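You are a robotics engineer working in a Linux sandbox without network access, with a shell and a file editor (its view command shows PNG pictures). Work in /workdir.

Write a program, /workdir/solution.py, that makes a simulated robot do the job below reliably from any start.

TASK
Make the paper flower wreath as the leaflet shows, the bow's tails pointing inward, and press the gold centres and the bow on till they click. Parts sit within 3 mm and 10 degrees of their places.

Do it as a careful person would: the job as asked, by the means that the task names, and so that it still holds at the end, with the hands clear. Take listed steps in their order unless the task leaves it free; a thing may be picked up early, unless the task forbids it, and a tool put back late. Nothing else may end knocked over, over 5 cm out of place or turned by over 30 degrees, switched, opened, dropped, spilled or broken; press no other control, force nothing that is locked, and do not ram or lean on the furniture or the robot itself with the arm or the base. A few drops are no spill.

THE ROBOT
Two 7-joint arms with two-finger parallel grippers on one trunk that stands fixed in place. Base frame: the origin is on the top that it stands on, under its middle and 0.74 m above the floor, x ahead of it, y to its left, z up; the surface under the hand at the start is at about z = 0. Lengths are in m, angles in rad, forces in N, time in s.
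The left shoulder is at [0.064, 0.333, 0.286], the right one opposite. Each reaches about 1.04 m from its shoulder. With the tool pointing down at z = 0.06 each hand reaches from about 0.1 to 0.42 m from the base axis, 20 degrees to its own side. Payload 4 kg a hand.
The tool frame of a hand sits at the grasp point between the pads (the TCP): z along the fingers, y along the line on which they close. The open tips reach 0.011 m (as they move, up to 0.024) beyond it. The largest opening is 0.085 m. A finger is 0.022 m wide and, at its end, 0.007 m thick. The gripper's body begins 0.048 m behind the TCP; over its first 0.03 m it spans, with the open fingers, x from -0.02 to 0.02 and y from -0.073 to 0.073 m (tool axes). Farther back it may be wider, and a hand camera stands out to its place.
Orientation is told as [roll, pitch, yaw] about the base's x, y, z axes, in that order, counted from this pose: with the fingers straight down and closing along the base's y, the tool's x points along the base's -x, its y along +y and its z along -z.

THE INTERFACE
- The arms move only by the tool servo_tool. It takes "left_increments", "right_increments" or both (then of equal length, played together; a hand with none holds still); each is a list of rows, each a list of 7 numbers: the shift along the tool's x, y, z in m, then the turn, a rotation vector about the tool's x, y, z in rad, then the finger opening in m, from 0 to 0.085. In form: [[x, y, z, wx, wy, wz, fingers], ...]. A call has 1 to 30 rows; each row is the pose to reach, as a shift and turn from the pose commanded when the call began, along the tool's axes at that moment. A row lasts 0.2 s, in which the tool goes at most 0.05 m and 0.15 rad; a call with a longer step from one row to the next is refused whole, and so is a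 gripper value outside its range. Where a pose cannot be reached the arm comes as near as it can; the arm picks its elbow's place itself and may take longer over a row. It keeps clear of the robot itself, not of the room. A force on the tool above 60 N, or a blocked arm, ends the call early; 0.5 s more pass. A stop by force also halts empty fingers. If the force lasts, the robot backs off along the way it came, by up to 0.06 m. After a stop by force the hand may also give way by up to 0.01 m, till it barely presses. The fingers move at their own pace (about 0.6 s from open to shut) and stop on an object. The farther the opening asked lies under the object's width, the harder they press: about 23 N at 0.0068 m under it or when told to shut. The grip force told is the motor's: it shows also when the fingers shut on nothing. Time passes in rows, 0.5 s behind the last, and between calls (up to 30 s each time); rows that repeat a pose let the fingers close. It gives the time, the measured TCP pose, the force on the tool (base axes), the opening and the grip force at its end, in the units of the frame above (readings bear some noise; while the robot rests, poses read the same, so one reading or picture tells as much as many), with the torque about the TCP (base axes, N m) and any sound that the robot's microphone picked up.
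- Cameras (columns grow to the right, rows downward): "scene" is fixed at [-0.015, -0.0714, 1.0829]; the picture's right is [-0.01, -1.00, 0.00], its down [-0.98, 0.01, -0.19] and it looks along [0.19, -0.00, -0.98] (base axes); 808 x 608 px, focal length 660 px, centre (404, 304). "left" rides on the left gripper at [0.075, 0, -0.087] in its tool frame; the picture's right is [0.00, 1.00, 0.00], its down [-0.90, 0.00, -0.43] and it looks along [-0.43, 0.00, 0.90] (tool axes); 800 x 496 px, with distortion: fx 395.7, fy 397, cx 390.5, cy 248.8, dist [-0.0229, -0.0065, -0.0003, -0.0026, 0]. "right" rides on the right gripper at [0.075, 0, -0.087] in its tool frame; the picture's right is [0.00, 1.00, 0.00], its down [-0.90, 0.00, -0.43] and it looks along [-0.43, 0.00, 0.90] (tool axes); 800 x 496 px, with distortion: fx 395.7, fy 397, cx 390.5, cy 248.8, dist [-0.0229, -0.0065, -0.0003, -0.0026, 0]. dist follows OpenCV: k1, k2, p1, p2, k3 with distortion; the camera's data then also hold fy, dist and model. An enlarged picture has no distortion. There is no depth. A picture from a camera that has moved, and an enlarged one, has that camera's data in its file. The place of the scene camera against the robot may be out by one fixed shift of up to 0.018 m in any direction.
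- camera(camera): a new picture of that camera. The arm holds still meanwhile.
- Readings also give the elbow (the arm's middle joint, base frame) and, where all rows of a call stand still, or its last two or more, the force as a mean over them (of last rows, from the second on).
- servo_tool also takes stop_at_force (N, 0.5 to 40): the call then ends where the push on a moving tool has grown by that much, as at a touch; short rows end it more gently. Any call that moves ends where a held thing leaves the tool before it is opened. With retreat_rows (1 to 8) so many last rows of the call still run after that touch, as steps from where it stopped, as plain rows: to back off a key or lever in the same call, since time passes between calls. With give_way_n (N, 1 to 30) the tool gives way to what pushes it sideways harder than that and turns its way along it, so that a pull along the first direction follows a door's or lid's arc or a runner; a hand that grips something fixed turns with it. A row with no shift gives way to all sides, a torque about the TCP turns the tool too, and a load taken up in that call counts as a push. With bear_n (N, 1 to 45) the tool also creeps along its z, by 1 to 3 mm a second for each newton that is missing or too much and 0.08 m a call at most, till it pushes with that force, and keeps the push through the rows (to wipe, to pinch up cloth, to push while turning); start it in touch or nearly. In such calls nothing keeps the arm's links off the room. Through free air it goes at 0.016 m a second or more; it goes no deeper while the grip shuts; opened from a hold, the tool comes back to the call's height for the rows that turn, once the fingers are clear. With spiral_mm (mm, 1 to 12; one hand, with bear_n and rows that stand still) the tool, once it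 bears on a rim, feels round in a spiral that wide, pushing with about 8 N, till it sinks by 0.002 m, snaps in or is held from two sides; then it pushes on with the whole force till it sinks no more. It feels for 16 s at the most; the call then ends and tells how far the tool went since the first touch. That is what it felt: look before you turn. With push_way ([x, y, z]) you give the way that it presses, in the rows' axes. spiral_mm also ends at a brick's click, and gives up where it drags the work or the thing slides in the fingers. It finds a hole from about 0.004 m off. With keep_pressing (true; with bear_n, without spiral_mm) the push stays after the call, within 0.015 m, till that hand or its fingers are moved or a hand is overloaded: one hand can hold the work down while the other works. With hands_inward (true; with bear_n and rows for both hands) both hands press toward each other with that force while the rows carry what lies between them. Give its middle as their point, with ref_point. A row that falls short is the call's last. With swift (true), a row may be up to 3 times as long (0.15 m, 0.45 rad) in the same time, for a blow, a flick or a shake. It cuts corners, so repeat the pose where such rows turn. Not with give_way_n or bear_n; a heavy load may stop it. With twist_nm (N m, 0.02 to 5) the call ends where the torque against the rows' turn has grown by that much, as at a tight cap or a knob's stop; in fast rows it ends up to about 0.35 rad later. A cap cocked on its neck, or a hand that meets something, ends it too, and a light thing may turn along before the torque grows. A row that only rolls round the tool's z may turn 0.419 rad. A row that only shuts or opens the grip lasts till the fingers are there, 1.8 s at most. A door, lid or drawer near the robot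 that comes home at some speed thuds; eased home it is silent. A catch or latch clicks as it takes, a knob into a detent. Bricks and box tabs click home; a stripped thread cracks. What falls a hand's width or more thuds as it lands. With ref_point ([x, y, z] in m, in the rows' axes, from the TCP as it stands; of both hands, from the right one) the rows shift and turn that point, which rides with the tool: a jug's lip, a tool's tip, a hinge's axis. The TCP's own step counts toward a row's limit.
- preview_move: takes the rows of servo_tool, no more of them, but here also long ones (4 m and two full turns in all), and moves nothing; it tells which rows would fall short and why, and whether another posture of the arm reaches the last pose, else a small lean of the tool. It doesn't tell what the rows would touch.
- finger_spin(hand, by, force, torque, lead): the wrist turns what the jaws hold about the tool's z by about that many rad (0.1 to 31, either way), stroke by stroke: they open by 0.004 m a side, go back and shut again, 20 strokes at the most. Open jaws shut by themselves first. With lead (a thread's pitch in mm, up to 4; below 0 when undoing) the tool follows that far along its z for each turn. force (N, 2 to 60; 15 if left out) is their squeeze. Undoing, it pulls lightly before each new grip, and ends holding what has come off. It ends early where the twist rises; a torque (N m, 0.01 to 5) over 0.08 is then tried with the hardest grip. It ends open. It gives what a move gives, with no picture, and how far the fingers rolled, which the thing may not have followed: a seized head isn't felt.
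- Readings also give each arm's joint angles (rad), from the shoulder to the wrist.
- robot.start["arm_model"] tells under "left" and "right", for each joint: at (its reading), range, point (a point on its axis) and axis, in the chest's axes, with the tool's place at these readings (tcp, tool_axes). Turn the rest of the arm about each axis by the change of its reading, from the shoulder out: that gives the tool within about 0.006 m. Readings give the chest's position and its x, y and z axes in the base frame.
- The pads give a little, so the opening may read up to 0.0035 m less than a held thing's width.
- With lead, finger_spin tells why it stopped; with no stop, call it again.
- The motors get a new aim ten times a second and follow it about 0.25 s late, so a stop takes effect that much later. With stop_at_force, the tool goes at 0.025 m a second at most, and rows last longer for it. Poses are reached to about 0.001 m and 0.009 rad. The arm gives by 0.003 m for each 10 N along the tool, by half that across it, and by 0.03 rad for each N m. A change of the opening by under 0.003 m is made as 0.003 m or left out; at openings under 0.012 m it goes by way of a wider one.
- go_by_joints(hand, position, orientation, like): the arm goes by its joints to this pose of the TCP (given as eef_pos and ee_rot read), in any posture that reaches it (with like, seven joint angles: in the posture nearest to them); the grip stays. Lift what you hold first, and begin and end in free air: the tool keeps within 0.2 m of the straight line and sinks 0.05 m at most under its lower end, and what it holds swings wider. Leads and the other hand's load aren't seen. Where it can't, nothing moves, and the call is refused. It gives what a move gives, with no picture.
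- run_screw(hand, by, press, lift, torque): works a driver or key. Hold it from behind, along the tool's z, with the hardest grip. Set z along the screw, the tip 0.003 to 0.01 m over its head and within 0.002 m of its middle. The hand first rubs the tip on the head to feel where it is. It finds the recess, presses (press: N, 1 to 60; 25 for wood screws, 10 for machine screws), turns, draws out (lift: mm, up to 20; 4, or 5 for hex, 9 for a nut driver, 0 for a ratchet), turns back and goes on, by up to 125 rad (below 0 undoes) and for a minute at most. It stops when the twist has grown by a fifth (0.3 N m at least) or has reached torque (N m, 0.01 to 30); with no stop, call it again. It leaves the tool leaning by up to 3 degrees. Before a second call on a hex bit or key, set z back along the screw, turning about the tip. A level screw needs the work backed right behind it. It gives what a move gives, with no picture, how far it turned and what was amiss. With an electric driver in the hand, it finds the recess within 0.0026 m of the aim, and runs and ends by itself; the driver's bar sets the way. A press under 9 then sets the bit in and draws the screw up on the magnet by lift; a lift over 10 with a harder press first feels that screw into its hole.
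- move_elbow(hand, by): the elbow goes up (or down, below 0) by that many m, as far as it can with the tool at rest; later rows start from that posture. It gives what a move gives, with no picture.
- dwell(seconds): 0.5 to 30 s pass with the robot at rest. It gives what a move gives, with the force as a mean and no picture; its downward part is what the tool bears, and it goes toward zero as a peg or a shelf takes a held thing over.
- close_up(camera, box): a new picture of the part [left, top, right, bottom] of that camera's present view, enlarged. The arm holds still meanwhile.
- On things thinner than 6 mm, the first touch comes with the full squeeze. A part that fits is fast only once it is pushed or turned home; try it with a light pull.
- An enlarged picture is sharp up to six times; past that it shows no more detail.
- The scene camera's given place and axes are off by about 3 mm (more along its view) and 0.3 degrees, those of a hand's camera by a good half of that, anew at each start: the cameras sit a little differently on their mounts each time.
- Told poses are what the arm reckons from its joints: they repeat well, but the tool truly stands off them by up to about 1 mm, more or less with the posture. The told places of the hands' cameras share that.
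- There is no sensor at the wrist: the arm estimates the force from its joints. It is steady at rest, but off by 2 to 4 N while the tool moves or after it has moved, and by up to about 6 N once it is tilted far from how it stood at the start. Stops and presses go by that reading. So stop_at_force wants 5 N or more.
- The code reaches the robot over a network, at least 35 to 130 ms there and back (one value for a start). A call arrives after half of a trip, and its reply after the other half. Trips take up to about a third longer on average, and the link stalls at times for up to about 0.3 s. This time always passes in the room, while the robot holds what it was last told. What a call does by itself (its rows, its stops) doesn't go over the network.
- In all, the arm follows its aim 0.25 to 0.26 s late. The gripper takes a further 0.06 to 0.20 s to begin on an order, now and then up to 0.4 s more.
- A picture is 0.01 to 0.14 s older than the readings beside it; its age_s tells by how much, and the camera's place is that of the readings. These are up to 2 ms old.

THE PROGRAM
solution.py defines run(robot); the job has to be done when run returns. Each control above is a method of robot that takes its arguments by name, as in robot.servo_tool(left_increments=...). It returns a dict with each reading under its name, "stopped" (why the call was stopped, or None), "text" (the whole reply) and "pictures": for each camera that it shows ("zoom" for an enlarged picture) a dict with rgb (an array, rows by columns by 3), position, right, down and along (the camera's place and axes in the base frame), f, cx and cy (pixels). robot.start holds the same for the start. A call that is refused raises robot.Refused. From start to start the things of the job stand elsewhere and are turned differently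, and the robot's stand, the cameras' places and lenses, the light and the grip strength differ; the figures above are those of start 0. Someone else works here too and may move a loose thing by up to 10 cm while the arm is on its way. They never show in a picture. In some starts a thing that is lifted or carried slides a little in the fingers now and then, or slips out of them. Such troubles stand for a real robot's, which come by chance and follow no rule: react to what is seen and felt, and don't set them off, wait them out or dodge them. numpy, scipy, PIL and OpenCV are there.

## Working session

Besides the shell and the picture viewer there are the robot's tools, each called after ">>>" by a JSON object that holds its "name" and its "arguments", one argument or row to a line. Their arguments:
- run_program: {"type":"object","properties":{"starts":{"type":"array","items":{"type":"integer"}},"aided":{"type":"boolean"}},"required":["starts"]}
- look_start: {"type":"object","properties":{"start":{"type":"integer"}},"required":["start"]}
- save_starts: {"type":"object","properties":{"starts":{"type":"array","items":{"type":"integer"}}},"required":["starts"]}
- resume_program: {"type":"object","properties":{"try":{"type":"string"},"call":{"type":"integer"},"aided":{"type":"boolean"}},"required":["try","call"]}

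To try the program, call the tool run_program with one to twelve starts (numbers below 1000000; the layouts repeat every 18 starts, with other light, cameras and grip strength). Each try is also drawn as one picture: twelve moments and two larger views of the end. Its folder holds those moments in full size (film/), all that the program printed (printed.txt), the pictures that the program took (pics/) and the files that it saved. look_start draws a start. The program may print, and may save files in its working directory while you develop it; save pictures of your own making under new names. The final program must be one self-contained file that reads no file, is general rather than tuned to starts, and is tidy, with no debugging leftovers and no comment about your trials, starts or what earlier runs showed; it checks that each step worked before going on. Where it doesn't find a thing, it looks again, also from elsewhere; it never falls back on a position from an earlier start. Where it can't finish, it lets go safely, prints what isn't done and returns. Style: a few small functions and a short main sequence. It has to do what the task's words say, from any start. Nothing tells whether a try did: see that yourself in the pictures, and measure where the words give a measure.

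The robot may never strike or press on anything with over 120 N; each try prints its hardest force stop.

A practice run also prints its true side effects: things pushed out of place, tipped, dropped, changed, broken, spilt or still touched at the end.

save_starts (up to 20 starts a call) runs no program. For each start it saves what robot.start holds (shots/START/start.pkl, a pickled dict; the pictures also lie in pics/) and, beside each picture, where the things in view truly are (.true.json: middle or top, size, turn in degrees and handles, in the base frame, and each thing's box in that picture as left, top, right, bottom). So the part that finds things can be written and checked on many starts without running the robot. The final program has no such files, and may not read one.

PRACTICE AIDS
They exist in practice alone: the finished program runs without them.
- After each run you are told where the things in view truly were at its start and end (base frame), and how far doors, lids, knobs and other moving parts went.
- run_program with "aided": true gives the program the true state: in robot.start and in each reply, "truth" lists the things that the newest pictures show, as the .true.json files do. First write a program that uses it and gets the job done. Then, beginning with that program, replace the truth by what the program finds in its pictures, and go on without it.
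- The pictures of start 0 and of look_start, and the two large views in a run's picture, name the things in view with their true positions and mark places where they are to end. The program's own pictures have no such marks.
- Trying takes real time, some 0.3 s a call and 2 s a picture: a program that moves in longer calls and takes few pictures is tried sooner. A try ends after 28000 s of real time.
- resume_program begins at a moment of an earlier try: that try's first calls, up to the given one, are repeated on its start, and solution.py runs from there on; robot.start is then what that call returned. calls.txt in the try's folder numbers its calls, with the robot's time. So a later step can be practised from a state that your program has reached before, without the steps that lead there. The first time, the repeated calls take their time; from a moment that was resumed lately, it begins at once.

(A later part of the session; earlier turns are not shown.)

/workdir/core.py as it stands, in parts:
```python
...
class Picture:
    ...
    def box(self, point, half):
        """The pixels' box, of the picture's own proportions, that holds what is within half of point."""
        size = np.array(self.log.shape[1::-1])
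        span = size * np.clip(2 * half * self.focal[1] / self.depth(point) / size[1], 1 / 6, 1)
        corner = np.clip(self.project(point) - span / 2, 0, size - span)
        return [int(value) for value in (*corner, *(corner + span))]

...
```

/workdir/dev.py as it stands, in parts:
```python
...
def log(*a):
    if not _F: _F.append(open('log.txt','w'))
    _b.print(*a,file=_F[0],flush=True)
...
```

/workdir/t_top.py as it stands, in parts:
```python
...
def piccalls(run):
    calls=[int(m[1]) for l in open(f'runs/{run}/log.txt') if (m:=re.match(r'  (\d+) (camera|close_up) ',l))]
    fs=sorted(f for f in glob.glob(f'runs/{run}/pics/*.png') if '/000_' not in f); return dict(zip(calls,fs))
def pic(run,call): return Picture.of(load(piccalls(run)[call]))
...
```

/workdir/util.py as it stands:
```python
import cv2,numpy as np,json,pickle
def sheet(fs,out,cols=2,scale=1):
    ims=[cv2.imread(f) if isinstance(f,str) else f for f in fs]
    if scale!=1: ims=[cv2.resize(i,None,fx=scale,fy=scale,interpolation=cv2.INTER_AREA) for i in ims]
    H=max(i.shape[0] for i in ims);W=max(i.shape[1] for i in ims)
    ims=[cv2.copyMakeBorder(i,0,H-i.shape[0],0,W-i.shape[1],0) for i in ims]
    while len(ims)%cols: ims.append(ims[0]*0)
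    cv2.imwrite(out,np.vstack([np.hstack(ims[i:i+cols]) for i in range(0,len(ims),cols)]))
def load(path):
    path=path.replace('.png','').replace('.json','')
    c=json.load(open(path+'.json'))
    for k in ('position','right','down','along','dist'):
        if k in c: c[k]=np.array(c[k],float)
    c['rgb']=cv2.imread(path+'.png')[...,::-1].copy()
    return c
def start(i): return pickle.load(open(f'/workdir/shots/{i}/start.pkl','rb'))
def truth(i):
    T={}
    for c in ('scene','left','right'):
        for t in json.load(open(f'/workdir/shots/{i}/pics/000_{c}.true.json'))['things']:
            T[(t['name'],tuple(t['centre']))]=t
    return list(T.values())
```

```bash
cd /workdir; cat > lg.sh <<'EOF'
#!/bin/bash
# lg.sh run from to
awk -v a=$2 -v b=$3 '/^  [0-9]+ /{c=$1} c>=a&&c<=b' runs/$1/log.txt | sed -E 's/ q \[[^]]*\]//; s/\[ +/[/g; s/ +/ /g; s/\{.camera.: .(left|right).(, .box.*)?\}//' | cut -c1-${4:-170}
EOF
chmod +x lg.sh; ./lg.sh 010_start6 355 445
```

```text
 355 close_up 
 rough (231.9,257.0,20.2) yaw -54.2 tilt 0.1 -> (231.9,257.1,20.2) yaw -54.2 tilt 0.1 0.75
 slid 0.0 hold (0.3,0.4,-29.3) yaw 79.9 tilt 0.2
 356 t590 se r [232.2 257.7 48.7] [-0.1 -0.3 -134.1] w 12.0 g 20.3 F [0.6, 3.3, 1.9] 
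 357 t592 se r [232.3 258.2 48.6] [-0.1 -0.2 -134.1] w 12.0 g 19.9 F [0.6, 2.4, 4.9] 
 358 t593 se r [232.3 258.4 48.7] [-0.2 -0.2 -134.1] w 12.0 g 20.0 F [0.0, 2.2, 7.6] 
 359 t595 se r [232.2 258.5 48.6] [-0.2 -0.2 -134.1] w 12.0 g 19.9 F [-0.4, 0.7, 10.7] 
 360 t596 se r [232.2 258.6 48.5] [-0.2 -0.2 -134.1] w 12.0 g 19.7 F [-0.7, -0.6, 13.8] 
 361 t598 se r [232.2 258.1 47.5] [-0.2 -0.2 -134.1] w 12.0 g 19.4 F [-0.1, -1.7, 15.4] {'heard': 'snap'}
 362 t600 se r [232.1 257.2 47.6] [-0.1 -0.3 -134.1] w 12.0 g 19.5 F [1.6, 3.2, 0.6] 
 363 t601 se r [232.1 257.2 47.5] [0. -0.3 -134.1] w 21.2 g 0.0 F [1.4, 3.5, -0.6] 
 364 t602 se r [231.8 257.6 74.6] [-0.1 -0.3 -134.1] w 21.2 g 0.0 F [1.0, 1.0, -1.5] 
 365 close_up 
 rough (232.1,257.0,18.0) yaw -54.0 tilt 0.0 -> (232.1,256.3,18.0) yaw -54.0 tilt 0.0 0.79
=== STEP ('bow', 'purple', 'bow') ['pubo246,-65']
 366 t605 se r [231.7 257.5 75.4] [-0.1 -0.3 -134.1] w 67.7 g 0.1 F [0.5, 0.6, -1.9] 
 367 t609 go r [246.4 -65.1 74.9] [0. 0. 147.] w 67.7 g 0.2 F [1.1, 1.8, -1.1] 
 way right cost 0.8 clear [31.756 89.74 130.109] width 0.0577 direct True
 368 camera 
 rough (246.0,-65.2,0.0) yaw 57.0 tilt 0.0 -> (246.4,-63.6,0.0) yaw 57.0 tilt 0.0 0.7
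 369 close_up 
 rough (246.4,-63.6,0.0) yaw 57.0 tilt 0.0 -> (246.0,-63.7,0.0) yaw 57.0 tilt 0.0 0.73
 exact (245.9,-63.5,0.3) yaw 57.0 tilt 0.6 1.0
 370 t611 se r [246.1 -64. 42.4] [0.1 0. 147. ] w 67.7 g 0.0 F [1.9, 0.8, 1.0] 
 371 t613 se r [246.1 -63. 22.5] [0.1 0. 147. ] w 67.7 g 0.0 F [0.8, -0.8, -0.3] 
 372 t616 se r [245.9 -63. 23.1] [0.1 0. 147. ] w 56.0 g 16.5 F [0.6, -1.1, -0.2] 
 373 t618 se r [246. -63.6 75.2] [0.1 0. 147. ] w 56.0 g 17.1 F [-0.7, 1.3, 0.1] 
 374 t621 go r [156.9 120.3 74.5] [0.1 0.2 -144.1] w 56.0 g 16.7 F [-0.4, -1.0, 1.1] 
 way right cost 0.2 clear [193.877 96.955 91.15 ] 
 375 close_up 
 peg [194.25 147.058 17. ] [195.204 146.277 17. ]
 376 close_up 
 rough (157.5,120.2,51.7) yaw 125.9 tilt 0.2 -> (158.0,120.5,51.7) yaw 125.9 tilt 0.2 0.49
 exact (155.2,118.5,48.3) yaw 125.9 tilt 3.6 0.94
 slid 4.5 hold (2.6,0.4,-26.2) yaw -90.0 tilt 3.7
 377 t623 se r [195.8 147.1 75.3] [-0.5 3.8 -144.1] w 56.0 g 16.8 F [-0.1, 0.5, 0.9] 
 378 t625 se r [195.8 146.8 48.2] [-0.5 3.8 -144.1] w 57.2 g 19.3 F [0.0, 1.1, 0.8] 
 379 close_up 
 rough (195.2,146.2,21.9) yaw 126.0 tilt 0.2 -> (195.2,145.8,21.9) yaw 126.0 tilt 0.2 0.69
 exact (196.4,146.7,24.2) yaw 126.0 tilt 1.8 0.97
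 slid 2.7 hold (1.2,0.7,-24.0) yaw -89.9 tilt 2.0
 380 t627 se r [194.9 146.8 42.7] [-0.6 2. -144.1] w 57.2 g 27.4 F [0.1, 1.2, -1.0] 
 381 t629 se r [195. 147.3 37.6] [-0.6 2. -144.1] w 57.2 g 27.5 F [-0.1, 0.4, 5.0] 
 382 close_up 
 rough (195.0,146.8,13.6) yaw 126.0 tilt 0.2 -> (195.8,147.7,13.6) yaw 126.0 tilt 0.2 0.69
 exact (195.2,147.3,13.2) yaw 125.8 tilt 0.6 0.92
 slid 0.7 hold (0.7,0.4,-24.4) yaw -90.1 tilt 2.0
 383 t631 se r [195.3 147.7 37.5] [-0.7 2.1 -144.1] w 57.2 g 27.5 F [-0.1, 1.1, 6.9] 
 384 t632 se r [195.5 148.6 37.4] [-0.7 2.1 -144.1] w 57.2 g 27.8 F [-0.1, 0.2, 10.5] 
 385 t634 se r [195.7 149. 37.4] [-0.8 2.2 -144.1] w 57.2 g 27.6 F [-0.5, 0.1, 14.0] 
 386 t635 se r [195.7 149.7 37.3] [-0.8 2.3 -144.1] w 57.2 g 27.5 F [0.0, -0.8, 17.2] 
 387 t637 se r [196. 150.6 37. ] [-0.9 2.4 -144.1] w 57.2 g 28.3 F [-0.1, 0.3, 19.9] 
 388 t638 se r [196.8 151.4 35.3] [-1. 2.5 -144.2] w 57.2 g 27.6 F [0.5, 0.3, 20.9] 
 389 t640 se r [197.6 152.3 34.2] [-1.1 2.7 -144.2] w 57.2 g 27.7 F [1.6, 1.7, 20.6] 
 390 t641 se r [197.1 152.1 29.6] [-0.8 3. -144.2] w 57.2 g 27.7 F [0.2, 4.2, 16.3] 
 391 t643 se r [197.1 152.1 29.5] [-0.7 3. -144.2] w 57.2 g 27.4 F [0.0, 3.6, 18.3] 
 392 t644 se r [197.1 152.2 29.4] [-0.6 2.9 -144.2] w 57.2 g 27.7 F [-0.4, 2.4, 22.3] 
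 393 t646 se r [197.1 152.2 29.2] [-0.4 2.9 -144.2] w 57.2 g 27.5 F [0.7, 1.2, 26.1] 
 394 t647 se r [197.1 152.3 29.1] [-0.3 2.9 -144.3] w 57.2 g 27.8 F [0.3, -0.2, 30.2] 
 395 t649 se r [197.3 152.7 29.1] [-0.2 2.8 -144.3] w 57.2 g 27.8 F [0.1, -1.2, 34.1] 
 396 t650 se r [197.3 152.7 29.1] [-0.2 2.7 -144.3] w 57.2 g 28.1 F [-0.1, -2.4, 38.0] 
 397 t653 se r [194.8 146.9 29.2] [-0.6 2. -144.1] w 57.2 g 27.4 F [0.8, 2.7, -0.4] 
 398 t655 se r [194.5 146.4 75. ] [-0.6 2. -144.1] w 57.2 g 27.4 F [1.7, 0.8, -2.2] 
 399 t656 go r [158.2 119.9 74.9] [0.1 2. -143.7] w 57.2 g 26.8 F [1.1, 0.5, -1.5] 
 way right cost 0.0 clear [193.459 96.226 88.491] 
 400 close_up 
 peg [195.204 146.277 17. ] [191.161 148.594 17. ]
 401 close_up 
 rough (158.6,119.6,50.5) yaw 126.2 tilt 0.1 -> (157.8,118.2,50.5) yaw 126.2 tilt 0.1 0.58
 exact (158.6,118.9,53.1) yaw 126.1 tilt 3.1 0.97
 slid 2.8 hold (1.0,1.0,-21.7) yaw -90.1 tilt 5.1
 402 t658 se r [189.8 148.6 75.1] [-0.4 4.9 -143.7] w 57.2 g 26.9 F [-0.5, 0.5, -0.7] 
 403 t660 se r [189.7 148.3 43.3] [-0.4 4.8 -143.7] w 57.2 g 27.7 F [0.7, 0.2, 0.6] 
 404 close_up 
 rough (190.9,148.1,21.5) yaw 126.2 tilt 0.3 -> (190.4,148.7,21.5) yaw 126.2 tilt 0.3 0.67
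 exact (190.4,148.6,21.9) yaw 126.3 tilt 0.3 0.97
 slid 0.8 hold (1.1,0.3,-21.4) yaw -90.0 tilt 5.1
 405 t661 se r [190.8 148.3 39.8] [-0.4 4.8 -143.7] w 57.2 g 26.7 F [0.1, -0.4, 1.2] 
 406 t664 se r [191. 148.4 32.3] [-0.4 4.9 -143.7] w 57.2 g 27.3 F [0.1, 0.3, 0.6] 
 407 close_up 
 rough (191.7,148.7,10.9) yaw 126.3 tilt 0.2 -> (191.6,148.3,10.9) yaw 126.3 tilt 0.2 0.69
 exact (191.5,148.3,10.9) yaw 126.3 tilt 0.2 0.97
 slid 0.5 hold (1.5,0.6,-21.3) yaw -90.0 tilt 5.0
 408 t666 se r [189.9 148.7 30.3] [-0.4 4.9 -143.7] w 57.2 g 27.5 F [-0.5, -0.2, 0.4] 
 409 t667 se r [190. 148.8 29.6] [-0.4 4.9 -143.7] w 57.2 g 27.7 F [-1.2, 0.1, 3.7] 
 410 t668 se r [190. 148.8 29.6] [-0.3 4.9 -143.7] w 57.2 g 27.4 F [-1.0, -0.4, 5.9] 
 411 t670 se r [190. 148.9 29.4] [-0.1 4.9 -143.6] w 57.2 g 27.7 F [-1.2, -1.2, 9.5] 
 412 t671 se r [190. 148.9 29.4] [0. 4.8 -143.6] w 57.2 g 27.6 F [-1.6, -2.3, 13.7] 
 413 t672 se r [190. 149. 29.4] [0. 4.8 -143.6] w 57.2 g 27.4 F [-1.9, -3.6, 17.4] 
 414 t674 se r [190. 149. 29.3] [0. 4.7 -143.6] w 57.2 g 27.2 F [-2.2, -4.8, 21.6] 
 415 t675 se r [190. 149. 29.3] [0. 4.7 -143.6] w 57.2 g 27.5 F [-2.5, -5.9, 25.4] 
 416 t676 se r [190. 149. 29.3] [0. 4.7 -143.6] w 57.2 g 27.4 F [-2.7, -7.2, 29.2] 
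 417 t678 se r [190. 149. 29.3] [0. 4.6 -143.6] w 57.2 g 27.4 F [-2.9, -8.6, 33.1] 
 418 t679 se r [190. 149. 29.2] [0. 4.6 -143.6] w 57.2 g 27.1 F [-3.4, -9.7, 36.8] 
 419 t681 se r [190.2 148.7 29.7] [-0.4 5.1 -144. ] w 57.2 g 27.8 F [-0.9, 2.3, 2.8] 
 420 t683 se r [189.9 148.1 75. ] [-0.6 5.1 -144.1] w 57.2 g 27.4 F [1.4, 0.4, -2.1] 
 421 t684 go r [154.3 122. 75.2] [-0.6 5.1 -144.1] w 57.2 g 27.6 F [0.6, 1.5, 0.3] 
 way right cost 0.0 clear [195.847 95.066 82.673] 
 422 close_up 
 peg [191.161 148.594 17. ] [189.141 148.292 17. ]
 423 close_up 
 rough (154.9,122.0,53.8) yaw 125.9 tilt 0.1 -> (155.4,122.7,53.8) yaw 125.9 tilt 0.1 0.67
 exact (155.1,122.4,53.5) yaw 125.9 tilt 0.1 0.94
 slid 0.6 hold (1.0,0.4,-21.6) yaw -90.1 tilt 5.2
 424 t686 se r [188.1 147.7 75. ] [-0.5 5. -144.1] w 57.2 g 27.4 F [-0.2, 1.6, 1.5] 
 425 t688 se r [188.1 147.8 43.3] [-0.5 5. -144.1] w 57.2 g 27.1 F [0.4, 0.7, 0.1] 
 426 close_up 
 rough (188.9,148.1,21.6) yaw 125.9 tilt 0.2 -> (189.1,147.9,21.6) yaw 125.9 tilt 0.2 0.68
 exact (188.9,147.8,21.7) yaw 125.9 tilt 0.1 0.97
 slid 0.3 hold (1.2,0.7,-21.6) yaw -90.0 tilt 5.0
 427 t690 se r [188.3 148. 40.2] [-0.6 5. -144.1] w 57.2 g 27.6 F [-0.2, 1.3, 0.1] 
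 428 t692 se r [188.7 148.5 32.5] [-0.5 5.1 -144.1] w 57.2 g 27.3 F [0.8, 0.2, -0.8] 
 429 close_up 
 rough (189.6,148.5,10.9) yaw 125.9 tilt 0.2 -> (189.5,149.1,10.9) yaw 125.9 tilt 0.2 0.68
 exact (189.3,148.9,10.6) yaw 126.0 tilt 0.2 1.0
 slid 0.5 hold (1.2,0.2,-21.8) yaw -89.9 tilt 5.1
 430 t694 se r [188.7 148.5 30.5] [-0.5 5.1 -144.1] w 57.2 g 27.2 F [0.9, 0.3, -0.9] 
 431 t696 se r [188.5 148.7 30. ] [-0.6 5.1 -144.1] w 57.2 g 27.5 F [0.7, 2.8, 2.0] 
 432 t697 se r [188.6 148.6 29.8] [-0.3 5. -144.1] w 57.2 g 27.3 F [0.4, 0.7, 6.1] 
 433 t699 se r [188.6 148.6 29.8] [-0.2 5.1 -144.1] w 57.2 g 27.3 F [0.2, 1.2, 9.7] 
 434 t700 se r [188.6 148.7 29.7] [-0.1 5. -144.1] w 57.2 g 27.6 F [-0.1, 0.1, 13.4] 
 435 t701 se r [188.6 148.7 29.7] [-0.1 5. -144.1] w 57.2 g 27.6 F [-0.4, -1.1, 17.4] 
 436 t703 se r [188.6 148.7 29.6] [-0.1 5. -144.1] w 57.2 g 28.1 F [0.7, -2.5, 21.3] 
 437 t704 se r [188.6 148.7 29.6] [-0.1 5. -144.1] w 57.2 g 27.9 F [0.5, -3.8, 25.0] 
 438 t706 se r [188.6 148.7 29.6] [-0.1 5. -144.1] w 57.2 g 27.4 F [0.1, -4.9, 28.9] 
 439 t707 se r [188.6 148.7 29.6] [0. 4.9 -144.1] w 57.2 g 27.4 F [-0.1, -5.9, 32.8] 
 440 t709 se r [188.6 148.7 29.6] [0. 4.9 -144.1] w 57.2 g 27.4 F [-0.4, -7.0, 36.7] 
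 441 t711 se r [187.9 147.6 29.9] [-0.5 5.1 -144. ] w 57.2 g 26.9 F [2.4, 1.9, 0.1] 
 442 t713 se r [187.7 148.1 74.9] [-0.6 5.1 -144.1] w 57.2 g 27.0 F [0.9, 0.7, -0.1] 
!! Trouble with the purple bow: it does not go on its peg.
 443 t715 go r [199.3 18.9 74.8] [-0.7 5.1 -150.2] w 57.2 g 27.3 F [0.8, 0.7, -0.3] 
 way right cost 0.6 clear [108.378 91.247 67.769] 
 444 t717 se r [199.5 19.4 37.1] [-0.7 5.1 -150.2] w 57.2 g 27.4 F [-1.3, 0.0, 1.1] 
 445 t719 se r [199.2 19.6 21.8] [-0.7 5.1 -150.2] w 57.2 g 27.6 F [-1.3, 0.1, 1.4] 
```

```bash
cd /workdir && ./lg.sh 010_start6 446 482 | grep -v rough; python - <<'EOF'
import sys; sys.path.insert(0,'/workdir')
from t_top import *
pc=piccalls('010_start6')
sheet([cv2.resize(cv2.imread(pc[c]),(533,330)) for c in (369,375,376,379,382,407)],'/workdir/v/a.png',3)
EOF
```

```text
 446 t721 se r [199.2 19.6 21.8] [-0.7 5.1 -150.2] w 66.0 g 0.1 F [-1.0, -0.2, 1.6] 
 447 t723 se r [199.3 19.3 75.2] [-0.7 5.1 -150.2] w 66.0 g 0.0 F [0.3, 1.1, 0.8] 
 448 t724 se r [199.2 19.3 75. ] [-0.7 5.1 -150.2] w 69.2 g 0.0 F [0.4, 1.0, 0.8] 
 449 t726 go r [200.3 20.2 75.2] [0.1 0.1 -150.1] w 69.2 g 0.1 F [0.4, 0.3, -1.0] 
 way right cost 0.1 clear [108.742 92.998 75.263] width 0.0577 direct True
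 450 camera 
 451 close_up 
 exact (199.4,19.5,-2.2) yaw 119.8 tilt 2.4 1.0
 452 t728 se r [199.2 19. 39.9] [0.1 0.1 -150.1] w 69.2 g 0.1 F [0.4, 0.0, 0.2] 
 453 t730 se r [199.5 19.6 19.8] [0.1 0.1 -150.1] w 69.2 g 0.0 F [-0.3, 0.3, -1.1] 
 454 t733 se r [199.5 19.5 20. ] [0.1 0.1 -150.1] w 56.0 g 17.0 F [-0.4, 0.5, -0.8] 
 455 t735 se r [199.4 19.4 75.1] [0.1 0.1 -150.1] w 56.0 g 16.5 F [1.0, 1.8, -1.2] 
 456 t736 go r [152.8 122. 74.8] [0.2 -0.1 -144.1] w 56.0 g 16.4 F [1.4, 1.0, -0.5] 
 way right cost 0.1 clear [197.127 96.772 88.767] 
 457 close_up 
 peg [189.141 148.292 17. ] [187.109 147.018 17. ]
 458 close_up 
 exact (151.4,120.3,51.5) yaw 125.7 tilt 3.9 0.94
 slid 2.4 hold (2.1,0.5,-23.3) yaw -90.2 tilt 3.8
 459 t738 se r [187.3 147.6 75.3] [-0.1 3.9 -143.8] w 56.0 g 16.8 F [-0.5, 1.1, 0.4] 
 460 t740 se r [187.2 148. 45.3] [-0.1 3.9 -143.8] w 57.2 g 19.3 F [-0.1, 1.7, -1.2] 
 461 close_up 
 exact (188.8,148.7,24.2) yaw 125.9 tilt 1.8 1.0
 slid 3.2 hold (-0.2,0.4,-21.2) yaw -90.3 tilt 2.1
 462 t742 se r [185.9 146.6 39.2] [0.2 2.2 -143.8] w 57.2 g 27.0 F [0.5, 1.8, 0.9] 
 463 t745 se r [186.2 146.8 32.1] [0.2 2.3 -143.8] w 57.2 g 27.6 F [1.4, 1.9, 0.8] 
 464 close_up 
 exact (187.0,146.8,10.4) yaw 126.1 tilt 0.3 0.94
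 slid 0.7 hold (0.2,0.4,-21.7) yaw -90.1 tilt 2.1
 465 t746 se r [186.3 146.7 30.1] [0.2 2.3 -143.8] w 57.2 g 27.3 F [0.8, 2.0, 0.4] 
 466 t748 se r [186.6 146.9 29.3] [0.1 2.2 -143.7] w 57.2 g 27.5 F [1.2, 1.3, 3.1] 
 467 t749 se r [186.6 146.9 29.2] [0.1 2.2 -143.7] w 57.2 g 27.2 F [1.1, 0.2, 7.0] 
 468 t751 se r [186.6 146.9 29.2] [0.1 2.2 -143.7] w 57.2 g 27.6 F [1.9, -1.3, 10.8] 
 469 t752 se r [186.6 147. 29.2] [0.1 2.1 -143.7] w 57.2 g 27.7 F [1.7, -2.5, 14.6] 
 470 t754 se r [186.6 147. 29.2] [0.1 2.1 -143.7] w 57.2 g 28.2 F [1.4, -3.6, 18.4] 
 471 t755 se r [186.6 147. 29.1] [0.1 2. -143.7] w 57.2 g 27.4 F [1.4, -4.8, 22.6] 
 472 t757 se r [186.7 147. 29.1] [0.1 2. -143.7] w 57.2 g 27.5 F [0.9, -6.2, 26.6] 
 473 t758 se r [186.7 147. 29.1] [0.1 2. -143.7] w 57.2 g 27.9 F [0.5, -7.5, 30.4] 
 474 t760 se r [186.7 147. 29.1] [0.1 1.9 -143.7] w 57.2 g 27.0 F [0.4, -8.7, 34.4] 
 475 t761 se r [186.7 147.1 29. ] [0.1 1.9 -143.7] w 57.2 g 27.8 F [0.1, -10.0, 38.4] 
 476 t763 se r [185.6 147.1 29.2] [0.2 2.3 -143.8] w 57.2 g 27.1 F [2.8, 1.8, 0.9] 
 477 t765 se r [186. 146.2 74.8] [0.2 2.2 -143.8] w 57.2 g 27.1 F [1.2, 1.7, -1.7] 
 478 t766 go r [150.2 120.3 75.1] [0.2 2.3 -143.8] w 57.2 g 27.5 F [0.9, 1.7, -2.2] 
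 way right cost 0.0 clear [197.804 95.835 83.168] 
 479 close_up 
 peg [187.109 147.018 17. ] [185.291 146.664 17. ]
 480 close_up 
 exact (151.1,120.5,53.6) yaw 126.2 tilt 0.4 0.97
 slid 0.3 hold (0.0,0.3,-21.5) yaw -90.0 tilt 2.1
 481 t768 se r [184.5 146.1 74.6] [0.2 2.2 -143.8] w 57.2 g 27.9 F [0.9, -0.1, -0.2] 
 482 t770 se r [184.7 146.1 43.2] [0.2 2.2 -143.8] w 57.2 g 27.1 F [-1.0, 1.1, 0.3] 
```

View /workdir/v/a.png

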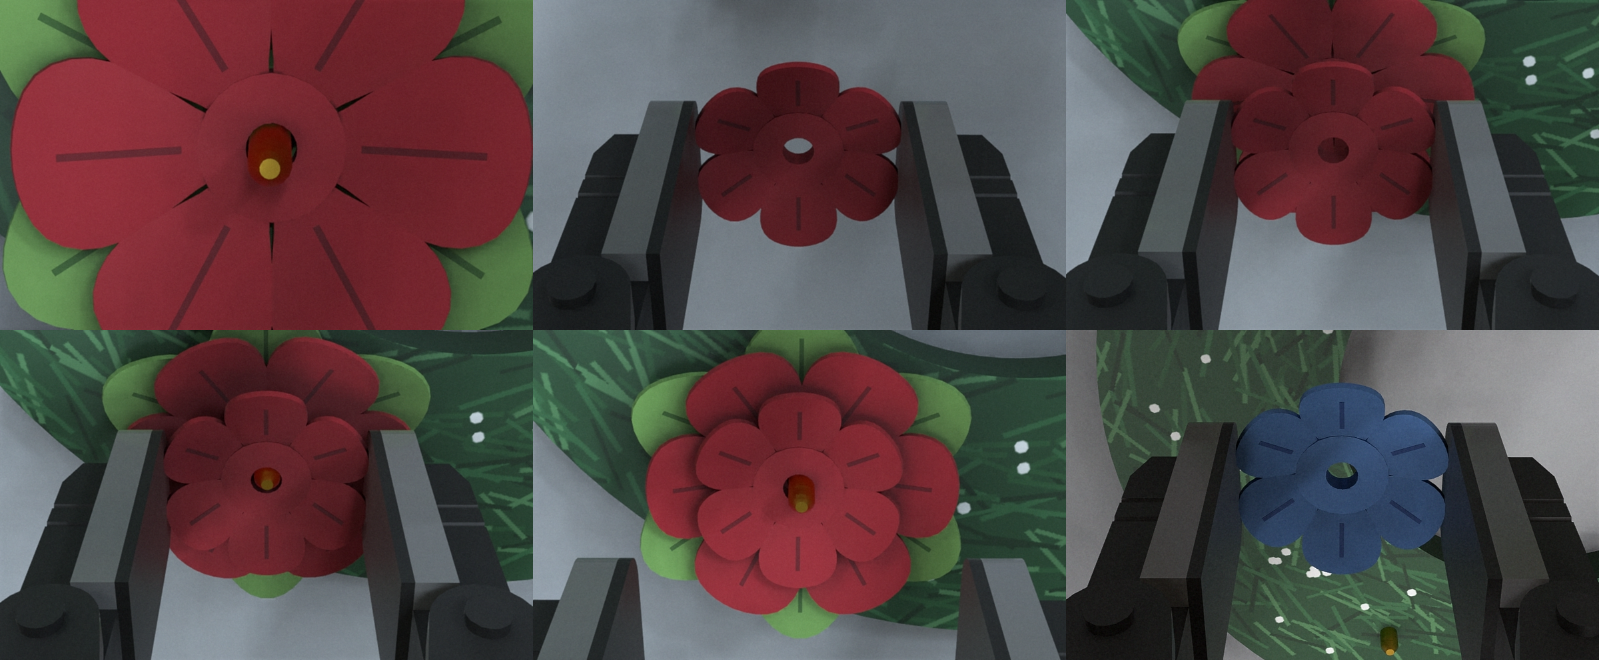

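```bash
cd /workdir && ls runs/010_start6/pics/*.png | wc -l; grep -cE '^  [0-9]+ (camera|close_up)' runs/010_start6/log.txt; ls runs/010_start6/pics/*.png | sed -n '1,8p;200,204p'; ls runs/010_start6/pics/*.png | tail -3; du -sh runs; df -h /workdir | tail -1; sed -n 1,6p runs/010_start6/calls.txt
```

```text
259
256
runs/010_start6/pics/000_left.png
runs/010_start6/pics/000_right.png
runs/010_start6/pics/000_scene.png
runs/010_start6/pics/005_scene.png
runs/010_start6/pics/006_scene.png
runs/010_start6/pics/008_left.png
runs/010_start6/pics/010_left.png
runs/010_start6/pics/011_zoom.png
runs/010_start6/pics/667_zoom.png
runs/010_start6/pics/668_zoom.png
runs/010_start6/pics/671_zoom.png
runs/010_start6/pics/674_zoom.png
runs/010_start6/pics/690_zoom.png
runs/010_start6/pics/991_zoom.png
runs/010_start6/pics/994_zoom.png
runs/010_start6/pics/997_zoom.png
704M	runs
/dev/vda        252G  2.2G   79G   3% /
1 11.9 s go_by_joints
2 19.3 s go_by_joints
3 19.4 s camera
4 19.5 s camera
5 22.6 s go_by_joints
6 22.6 s camera
```

```bash
cd /workdir && sed -i "s#if '/000_' not in f); return#if '/000_' not in f); fs.sort(key=lambda f:int(f.split('/')[-1].split('_')[0])); return#" t_top.py && cat > pv.py <<'EOF'
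from t_top import *
ims=[]
for a in sys.argv[1:]:
    run,cs=a.split(':'); pc=piccalls(run)
    for c in cs.split(','):
        im=cv2.resize(cv2.imread(pc[int(c)]),(533,330),interpolation=cv2.INTER_AREA); cv2.putText(im,f'{run[-7:]} {c}',(3,14),0,0.5,(255,255,0)); ims.append(im)
sheet(ims,'/workdir/v/a.png',min(3,len(ims)))
EOF
python pv.py 010_start6:369,376,379,382,407,464
```

```text
(no output)
```

View /workdir/v/a.png

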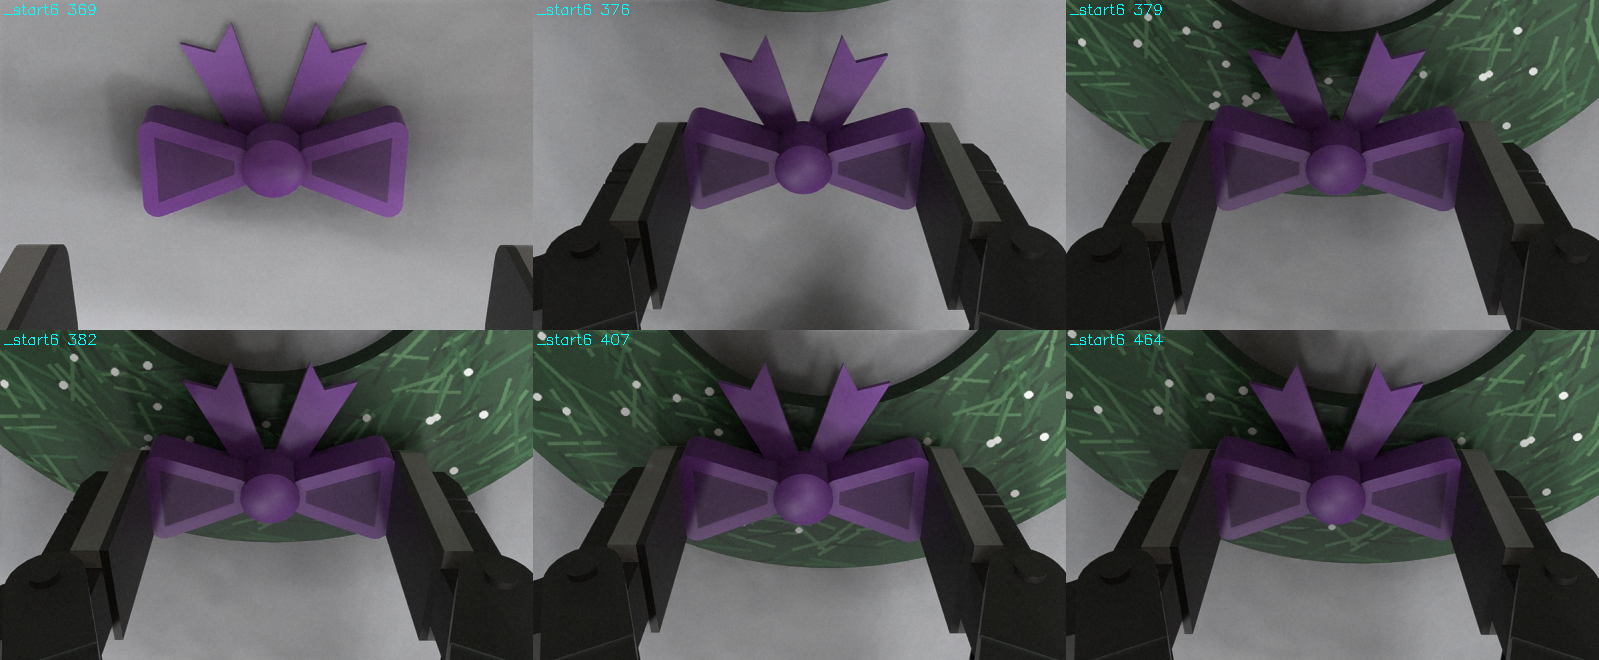

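```bash
cd /workdir && for r in 010_start1 010_start2 010_start10; do echo == $r; n=$(awk '/^  [0-9]+ /{c=$1} /STEP \(.bow/{print c}' runs/$r/log.txt); ./lg.sh $r $((n+3)) $((n+60)) | grep -vE 'rough|close_up|camera' | sed -E 's/ t[0-9]+ / /' | head -32; done
```

```text
== 010_start1
 312 go r [369.6 -502.7 230.6] [0.4 -1.3 -137.7] w 67.9 g 0.1 F [0.6, -1.2, 0.5] 
 313 go r [332. -478.7 74.8] [0. -0.1 -66. ] w 67.9 g 0.0 F [1.0, 0.8, 0.1] 
 way right cost 0.9 clear [137.33 50.923 170.16 ] width 0.0577 direct True
 exact (331.3,-477.3,0.2) yaw 23.0 tilt 0.6 1.0
 316 se r [330.8 -477.4 42.5] [-0.1 0.1 -66.9] w 67.9 g 0.2 F [0.4, 0.4, 0.1] 
 317 se r [331.5 -477.3 22.8] [-0.1 0. -66.9] w 67.9 g 0.1 F [1.3, 1.0, 0.2] 
 318 se r [331.5 -477.4 23. ] [-0.1 0. -66.9] w 56.6 g 20.5 F [1.3, 0.9, 0.4] 
 319 se r [331.1 -477. 75. ] [-0.1 0. -66.9] w 56.6 g 20.3 F [1.7, 0.7, -0.5] 
 320 go r [390.9 -307.5 74.6] [0.2 -0.1 -123.4] w 56.6 g 20.8 F [0.4, -1.0, -0.8] 
 321 go r [345.6 -120.5 74.7] [-0.1 -0.1 -179.8] w 56.6 g 20.8 F [1.7, -0.1, -1.0] 
 way right cost 0.9 clear [43.012 173.4 247.242] 
 peg [391.024 -119.828 17. ] [390.942 -119.028 17. ]
 exact (344.3,-120.4,49.0) yaw -89.8 tilt 2.8 0.97
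 slid 3.2 hold (1.3,-0.1,-25.7) yaw 90.0 tilt 2.7
 324 se r [390.8 -119. 74.5] [0. 2.7 -179.8] w 56.6 g 20.5 F [0.2, -1.0, -0.6] 
 325 se r [390.9 -118.8 47.7] [0. 2.7 -179.8] w 57.7 g 24.5 F [0.1, 0.4, -0.3] 
 exact (392.7,-119.0,24.8) yaw -89.8 tilt 1.7 1.0
 slid 3.4 hold (-0.7,0.2,-23.0) yaw 90.0 tilt 1.0
 327 se r [390. -119.3 41.9] [-0.2 1.2 -179.9] w 57.7 g 24.2 F [0.3, 0.0, -0.9] 
 328 se r [389.4 -119.1 34. ] [-0.2 1.2 -179.9] w 57.7 g 25.3 F [0.6, 0.3, -0.1] 
 exact (390.7,-119.1,10.6) yaw -90.0 tilt 0.4 1.0
 slid 0.5 hold (-0.8,0.1,-23.4) yaw 89.9 tilt 0.9
 330 se r [389.5 -119. 32.9] [-0.1 1.1 -179.9] w 57.7 g 24.3 F [0.5, 0.3, 2.2] 
 331 se r [389.5 -119. 32.5] [-0.2 1.2 -179.9] w 57.7 g 24.5 F [0.0, -0.1, 5.1] 
 332 se r [389.5 -119.1 31.7] [-0.1 1. -179.9] w 57.7 g 25.1 F [-0.9, -0.9, 8.9] {'heard': 'snap'}
 333 se r [389.6 -118.7 31.9] [-0.1 1. -179.8] w 57.7 g 25.1 F [0.0, -0.7, 0.4] 
 334 se r [390.3 -118.8 31.8] [-0.1 1. -179.7] w 65.5 g 0.1 F [0.5, 0.6, -0.6] 
 335 se r [390. -119. 74.9] [-0.1 1. -179.7] w 65.5 g 0.0 F [0.9, 0.7, -0.6] 
 exact (390.6,-118.3,8.1) yaw -89.6 tilt 1.0 1.0
 337 go r [449.2 -320. 244.9] [-0.2 0.6 165.3] w 65.5 g 0.1 F [0.5, 0.0, -0.2] 
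 338 go r [319.7 -479.1 420.2] [-0.1 -0.1 150.2] w 65.5 g 0.0 F [1.6, 0.2, -0.3] 
!! The wreath is done.
== 010_start2
 326 se l [360. 329.2 419.8] [-0.3 0.1 -179.8] w 67.7 g 0.0 F [-2.1, 2.5, -0.9] 
 327 go l [319. -121. 110.1] [-0.1 0. -148.2] w 67.7 g 0.0 F [-0.9, 1.9, -1.5] 
 328 go l [225.1 -250.7 74.7] [0.1 0.2 -162. ] w 67.7 g 0.1 F [-1.7, 1.5, 0.4] 
 way left cost 0.8 clear [123.969 97.797 55.769] width 0.0577 direct True
 exact (223.8,-250.7,-0.5) yaw 107.1 tilt 0.5 0.97
 331 se l [223.7 -250.7 41.9] [0. 0.2 -162.8] w 67.7 g 0.0 F [-0.4, 1.7, 1.1] 
 332 se l [223.7 -250.8 21.8] [0. 0.2 -162.8] w 67.7 g 0.0 F [-0.6, 2.2, 0.0] 
 333 se l [223.7 -250.9 22.3] [0. 0.2 -162.8] w 56.8 g 21.9 F [-0.7, 2.6, 0.3] 
 334 se l [223.9 -250.9 75.3] [0. 0.2 -162.8] w 56.8 g 21.9 F [-2.1, 1.0, -1.9] 
 335 go l [337.1 1.1 74.6] [-0.1 0.3 -3.7] w 56.8 g 21.7 F [-1.2, 0.7, -0.5] 
 way left cost 1.2 clear [69.138 109.235 108.061] 
 peg [292.057 4.59 17. ] [292.607 4.627 17. ]
 exact (338.9,0.9,49.5) yaw -93.8 tilt 1.9 0.97
 slid 3.0 hold (1.9,-0.1,-25.1) yaw -90.1 tilt 2.2
 338 se l [291.9 4.6 75. ] [0.3 2.4 -4. ] w 56.8 g 21.2 F [-1.3, 1.5, -0.7] 
 339 se l [291.4 5.2 47.1] [0.3 2.3 -4. ] w 58.1 g 22.8 F [-0.1, 2.1, 0.5] 
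 exact (290.5,5.1,24.5) yaw -94.4 tilt 2.1 1.0
 slid 3.1 hold (0.0,-0.3,-22.6) yaw -90.4 tilt 0.5
 341 se l [292.9 5. 41.1] [0.6 0.3 -3.5] w 58.1 g 22.7 F [-1.4, 1.2, 0.3] 
 342 se l [292.8 4.9 33.4] [0.6 0.2 -3.5] w 58.1 g 22.7 F [0.1, 2.6, 0.0] 
 exact (292.3,5.2,10.8) yaw -93.6 tilt 0.6 1.0
 slid 0.6 hold (-0.5,0.0,-22.6) yaw -90.1 tilt 0.1
 344 se l [292.5 4.9 32.3] [0.6 0.3 -3.5] w 58.1 g 22.7 F [-0.6, 3.3, 2.7] 
 345 se l [292.6 4.7 32. ] [0.6 0.3 -3.6] w 58.1 g 22.1 F [-0.9, 3.8, 5.0] 
 346 se l [292.9 4.7 31.2] [0.4 0.3 -3.6] w 58.1 g 23.0 F [-1.3, 4.6, 7.8] {'heard': 'snap'}
 347 se l [292.8 4.7 31.2] [0.4 0.3 -3.5] w 58.1 g 22.4 F [-0.5, 3.2, 0.2] 
 348 se l [292.5 4.6 31.2] [0.4 0.3 -3.6] w 66.0 g 0.1 F [-1.3, 2.3, -0.6] 
 349 se l [292.3 5.1 75.1] [0.4 0.3 -3.5] w 66.0 g 0.1 F [-0.4, 1.7, -1.4] 
 exact (292.7,4.3,8.5) yaw -93.8 tilt 0.4 0.97
 351 go l [359.9 328.7 420.4] [0. 0.1 179.8] w 66.0 g 0.1 F [-1.9, 1.4, -0.9] 
!! The wreath is done.
== 010_start10
 exact (273.3,-20.2,-0.2) yaw 138.8 tilt 0.1 1.0
 372 se l [273.2 -20.1 42.4] [-0.1 0.1 -131.4] w 67.7 g 0.0 F [1.7, -0.1, -0.5] 
 373 se l [273.5 -20.8 22.4] [-0.1 0.1 -131.4] w 67.7 g 0.1 F [1.4, -0.4, 3.3] 
 374 se l [273.1 -19.8 22.8] [-0.1 0. -131.4] w 55.9 g 29.3 F [0.9, -0.4, 3.6] 
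 375 se l [273.2 -19.9 75. ] [-0.1 0. -131.4] w 55.9 g 29.4 F [0.4, -0.9, -1.6] 
 376 go l [406. 129.2 110.4] [0.1 -0.1 -49.6] w 55.9 g 29.1 F [0.8, -1.7, 0.9] 
 377 go l [454.1 152.1 75.5] [-0.2 0.2 -43.6] w 55.9 g 29.0 F [0.4, -1.9, 1.7] 
 way left cost 0.4 clear [36.768 159.553 213.621] 
 peg [421.398 183.485 17. ] [421.456 184.219 17. ]
 exact (456.1,150.4,48.3) yaw -133.1 tilt 2.5 0.94
 slid 4.9 hold (2.7,0.3,-27.2) yaw -89.5 tilt 2.7
 380 se l [420.4 184.7 75.3] [-0.4 2.7 -44.1] w 55.9 g 29.4 F [1.1, -0.8, 0.0] 
 381 se l [420.4 185.3 49.3] [-0.4 2.7 -44.1] w 57.6 g 31.9 F [0.5, -2.4, 1.4] 
 exact (419.6,185.6,25.7) yaw -133.8 tilt 2.1 1.0
 slid 4.3 hold (0.3,-0.2,-23.6) yaw -89.7 tilt 0.6
 383 se l [421.5 184.6 42.7] [-0.2 0.9 -44.1] w 57.6 g 32.2 F [1.4, -2.1, 2.1] 
 384 se l [422.4 184. 35.5] [-0.2 0.8 -44.1] w 57.6 g 31.8 F [1.1, -2.3, 3.4] 
 exact (422.0,183.9,11.8) yaw -133.9 tilt 0.3 1.0
 slid 0.3 hold (0.1,-0.3,-23.7) yaw -89.8 tilt 0.6
 386 se l [422.1 184.1 33.5] [-0.2 0.9 -44.1] w 57.6 g 31.4 F [0.5, -1.7, 2.7] 
 387 se l [422.4 184.1 32.6] [-0.2 0.6 -43.6] w 57.6 g 31.8 F [-0.3, -0.7, 7.3] 
 388 se l [422.2 183.9 31.4] [-0.2 0.3 -43.6] w 57.6 g 31.7 F [-1.2, -1.1, 9.5] {'heard': 'snap'}
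 389 se l [422. 184.8 31.5] [-0.2 0.4 -43.6] w 57.6 g 31.2 F [0.4, -1.3, 2.0] 
 390 se l [422. 184.8 31.5] [-0.2 0.4 -43.6] w 66.5 g 0.0 F [0.7, 0.0, 1.8] 
 391 se l [421.7 184.5 75.5] [-0.2 0.4 -43.6] w 66.5 g 0.0 F [1.0, 0.1, 0.7] 
 exact (422.0,184.3,7.9) yaw -133.5 tilt 0.8 1.0
 393 go l [360. 328.6 420.1] [0.1 0.1 -179.7] w 66.5 g 0.1 F [2.1, -2.0, -0.2] 
!! The wreath is done.
```

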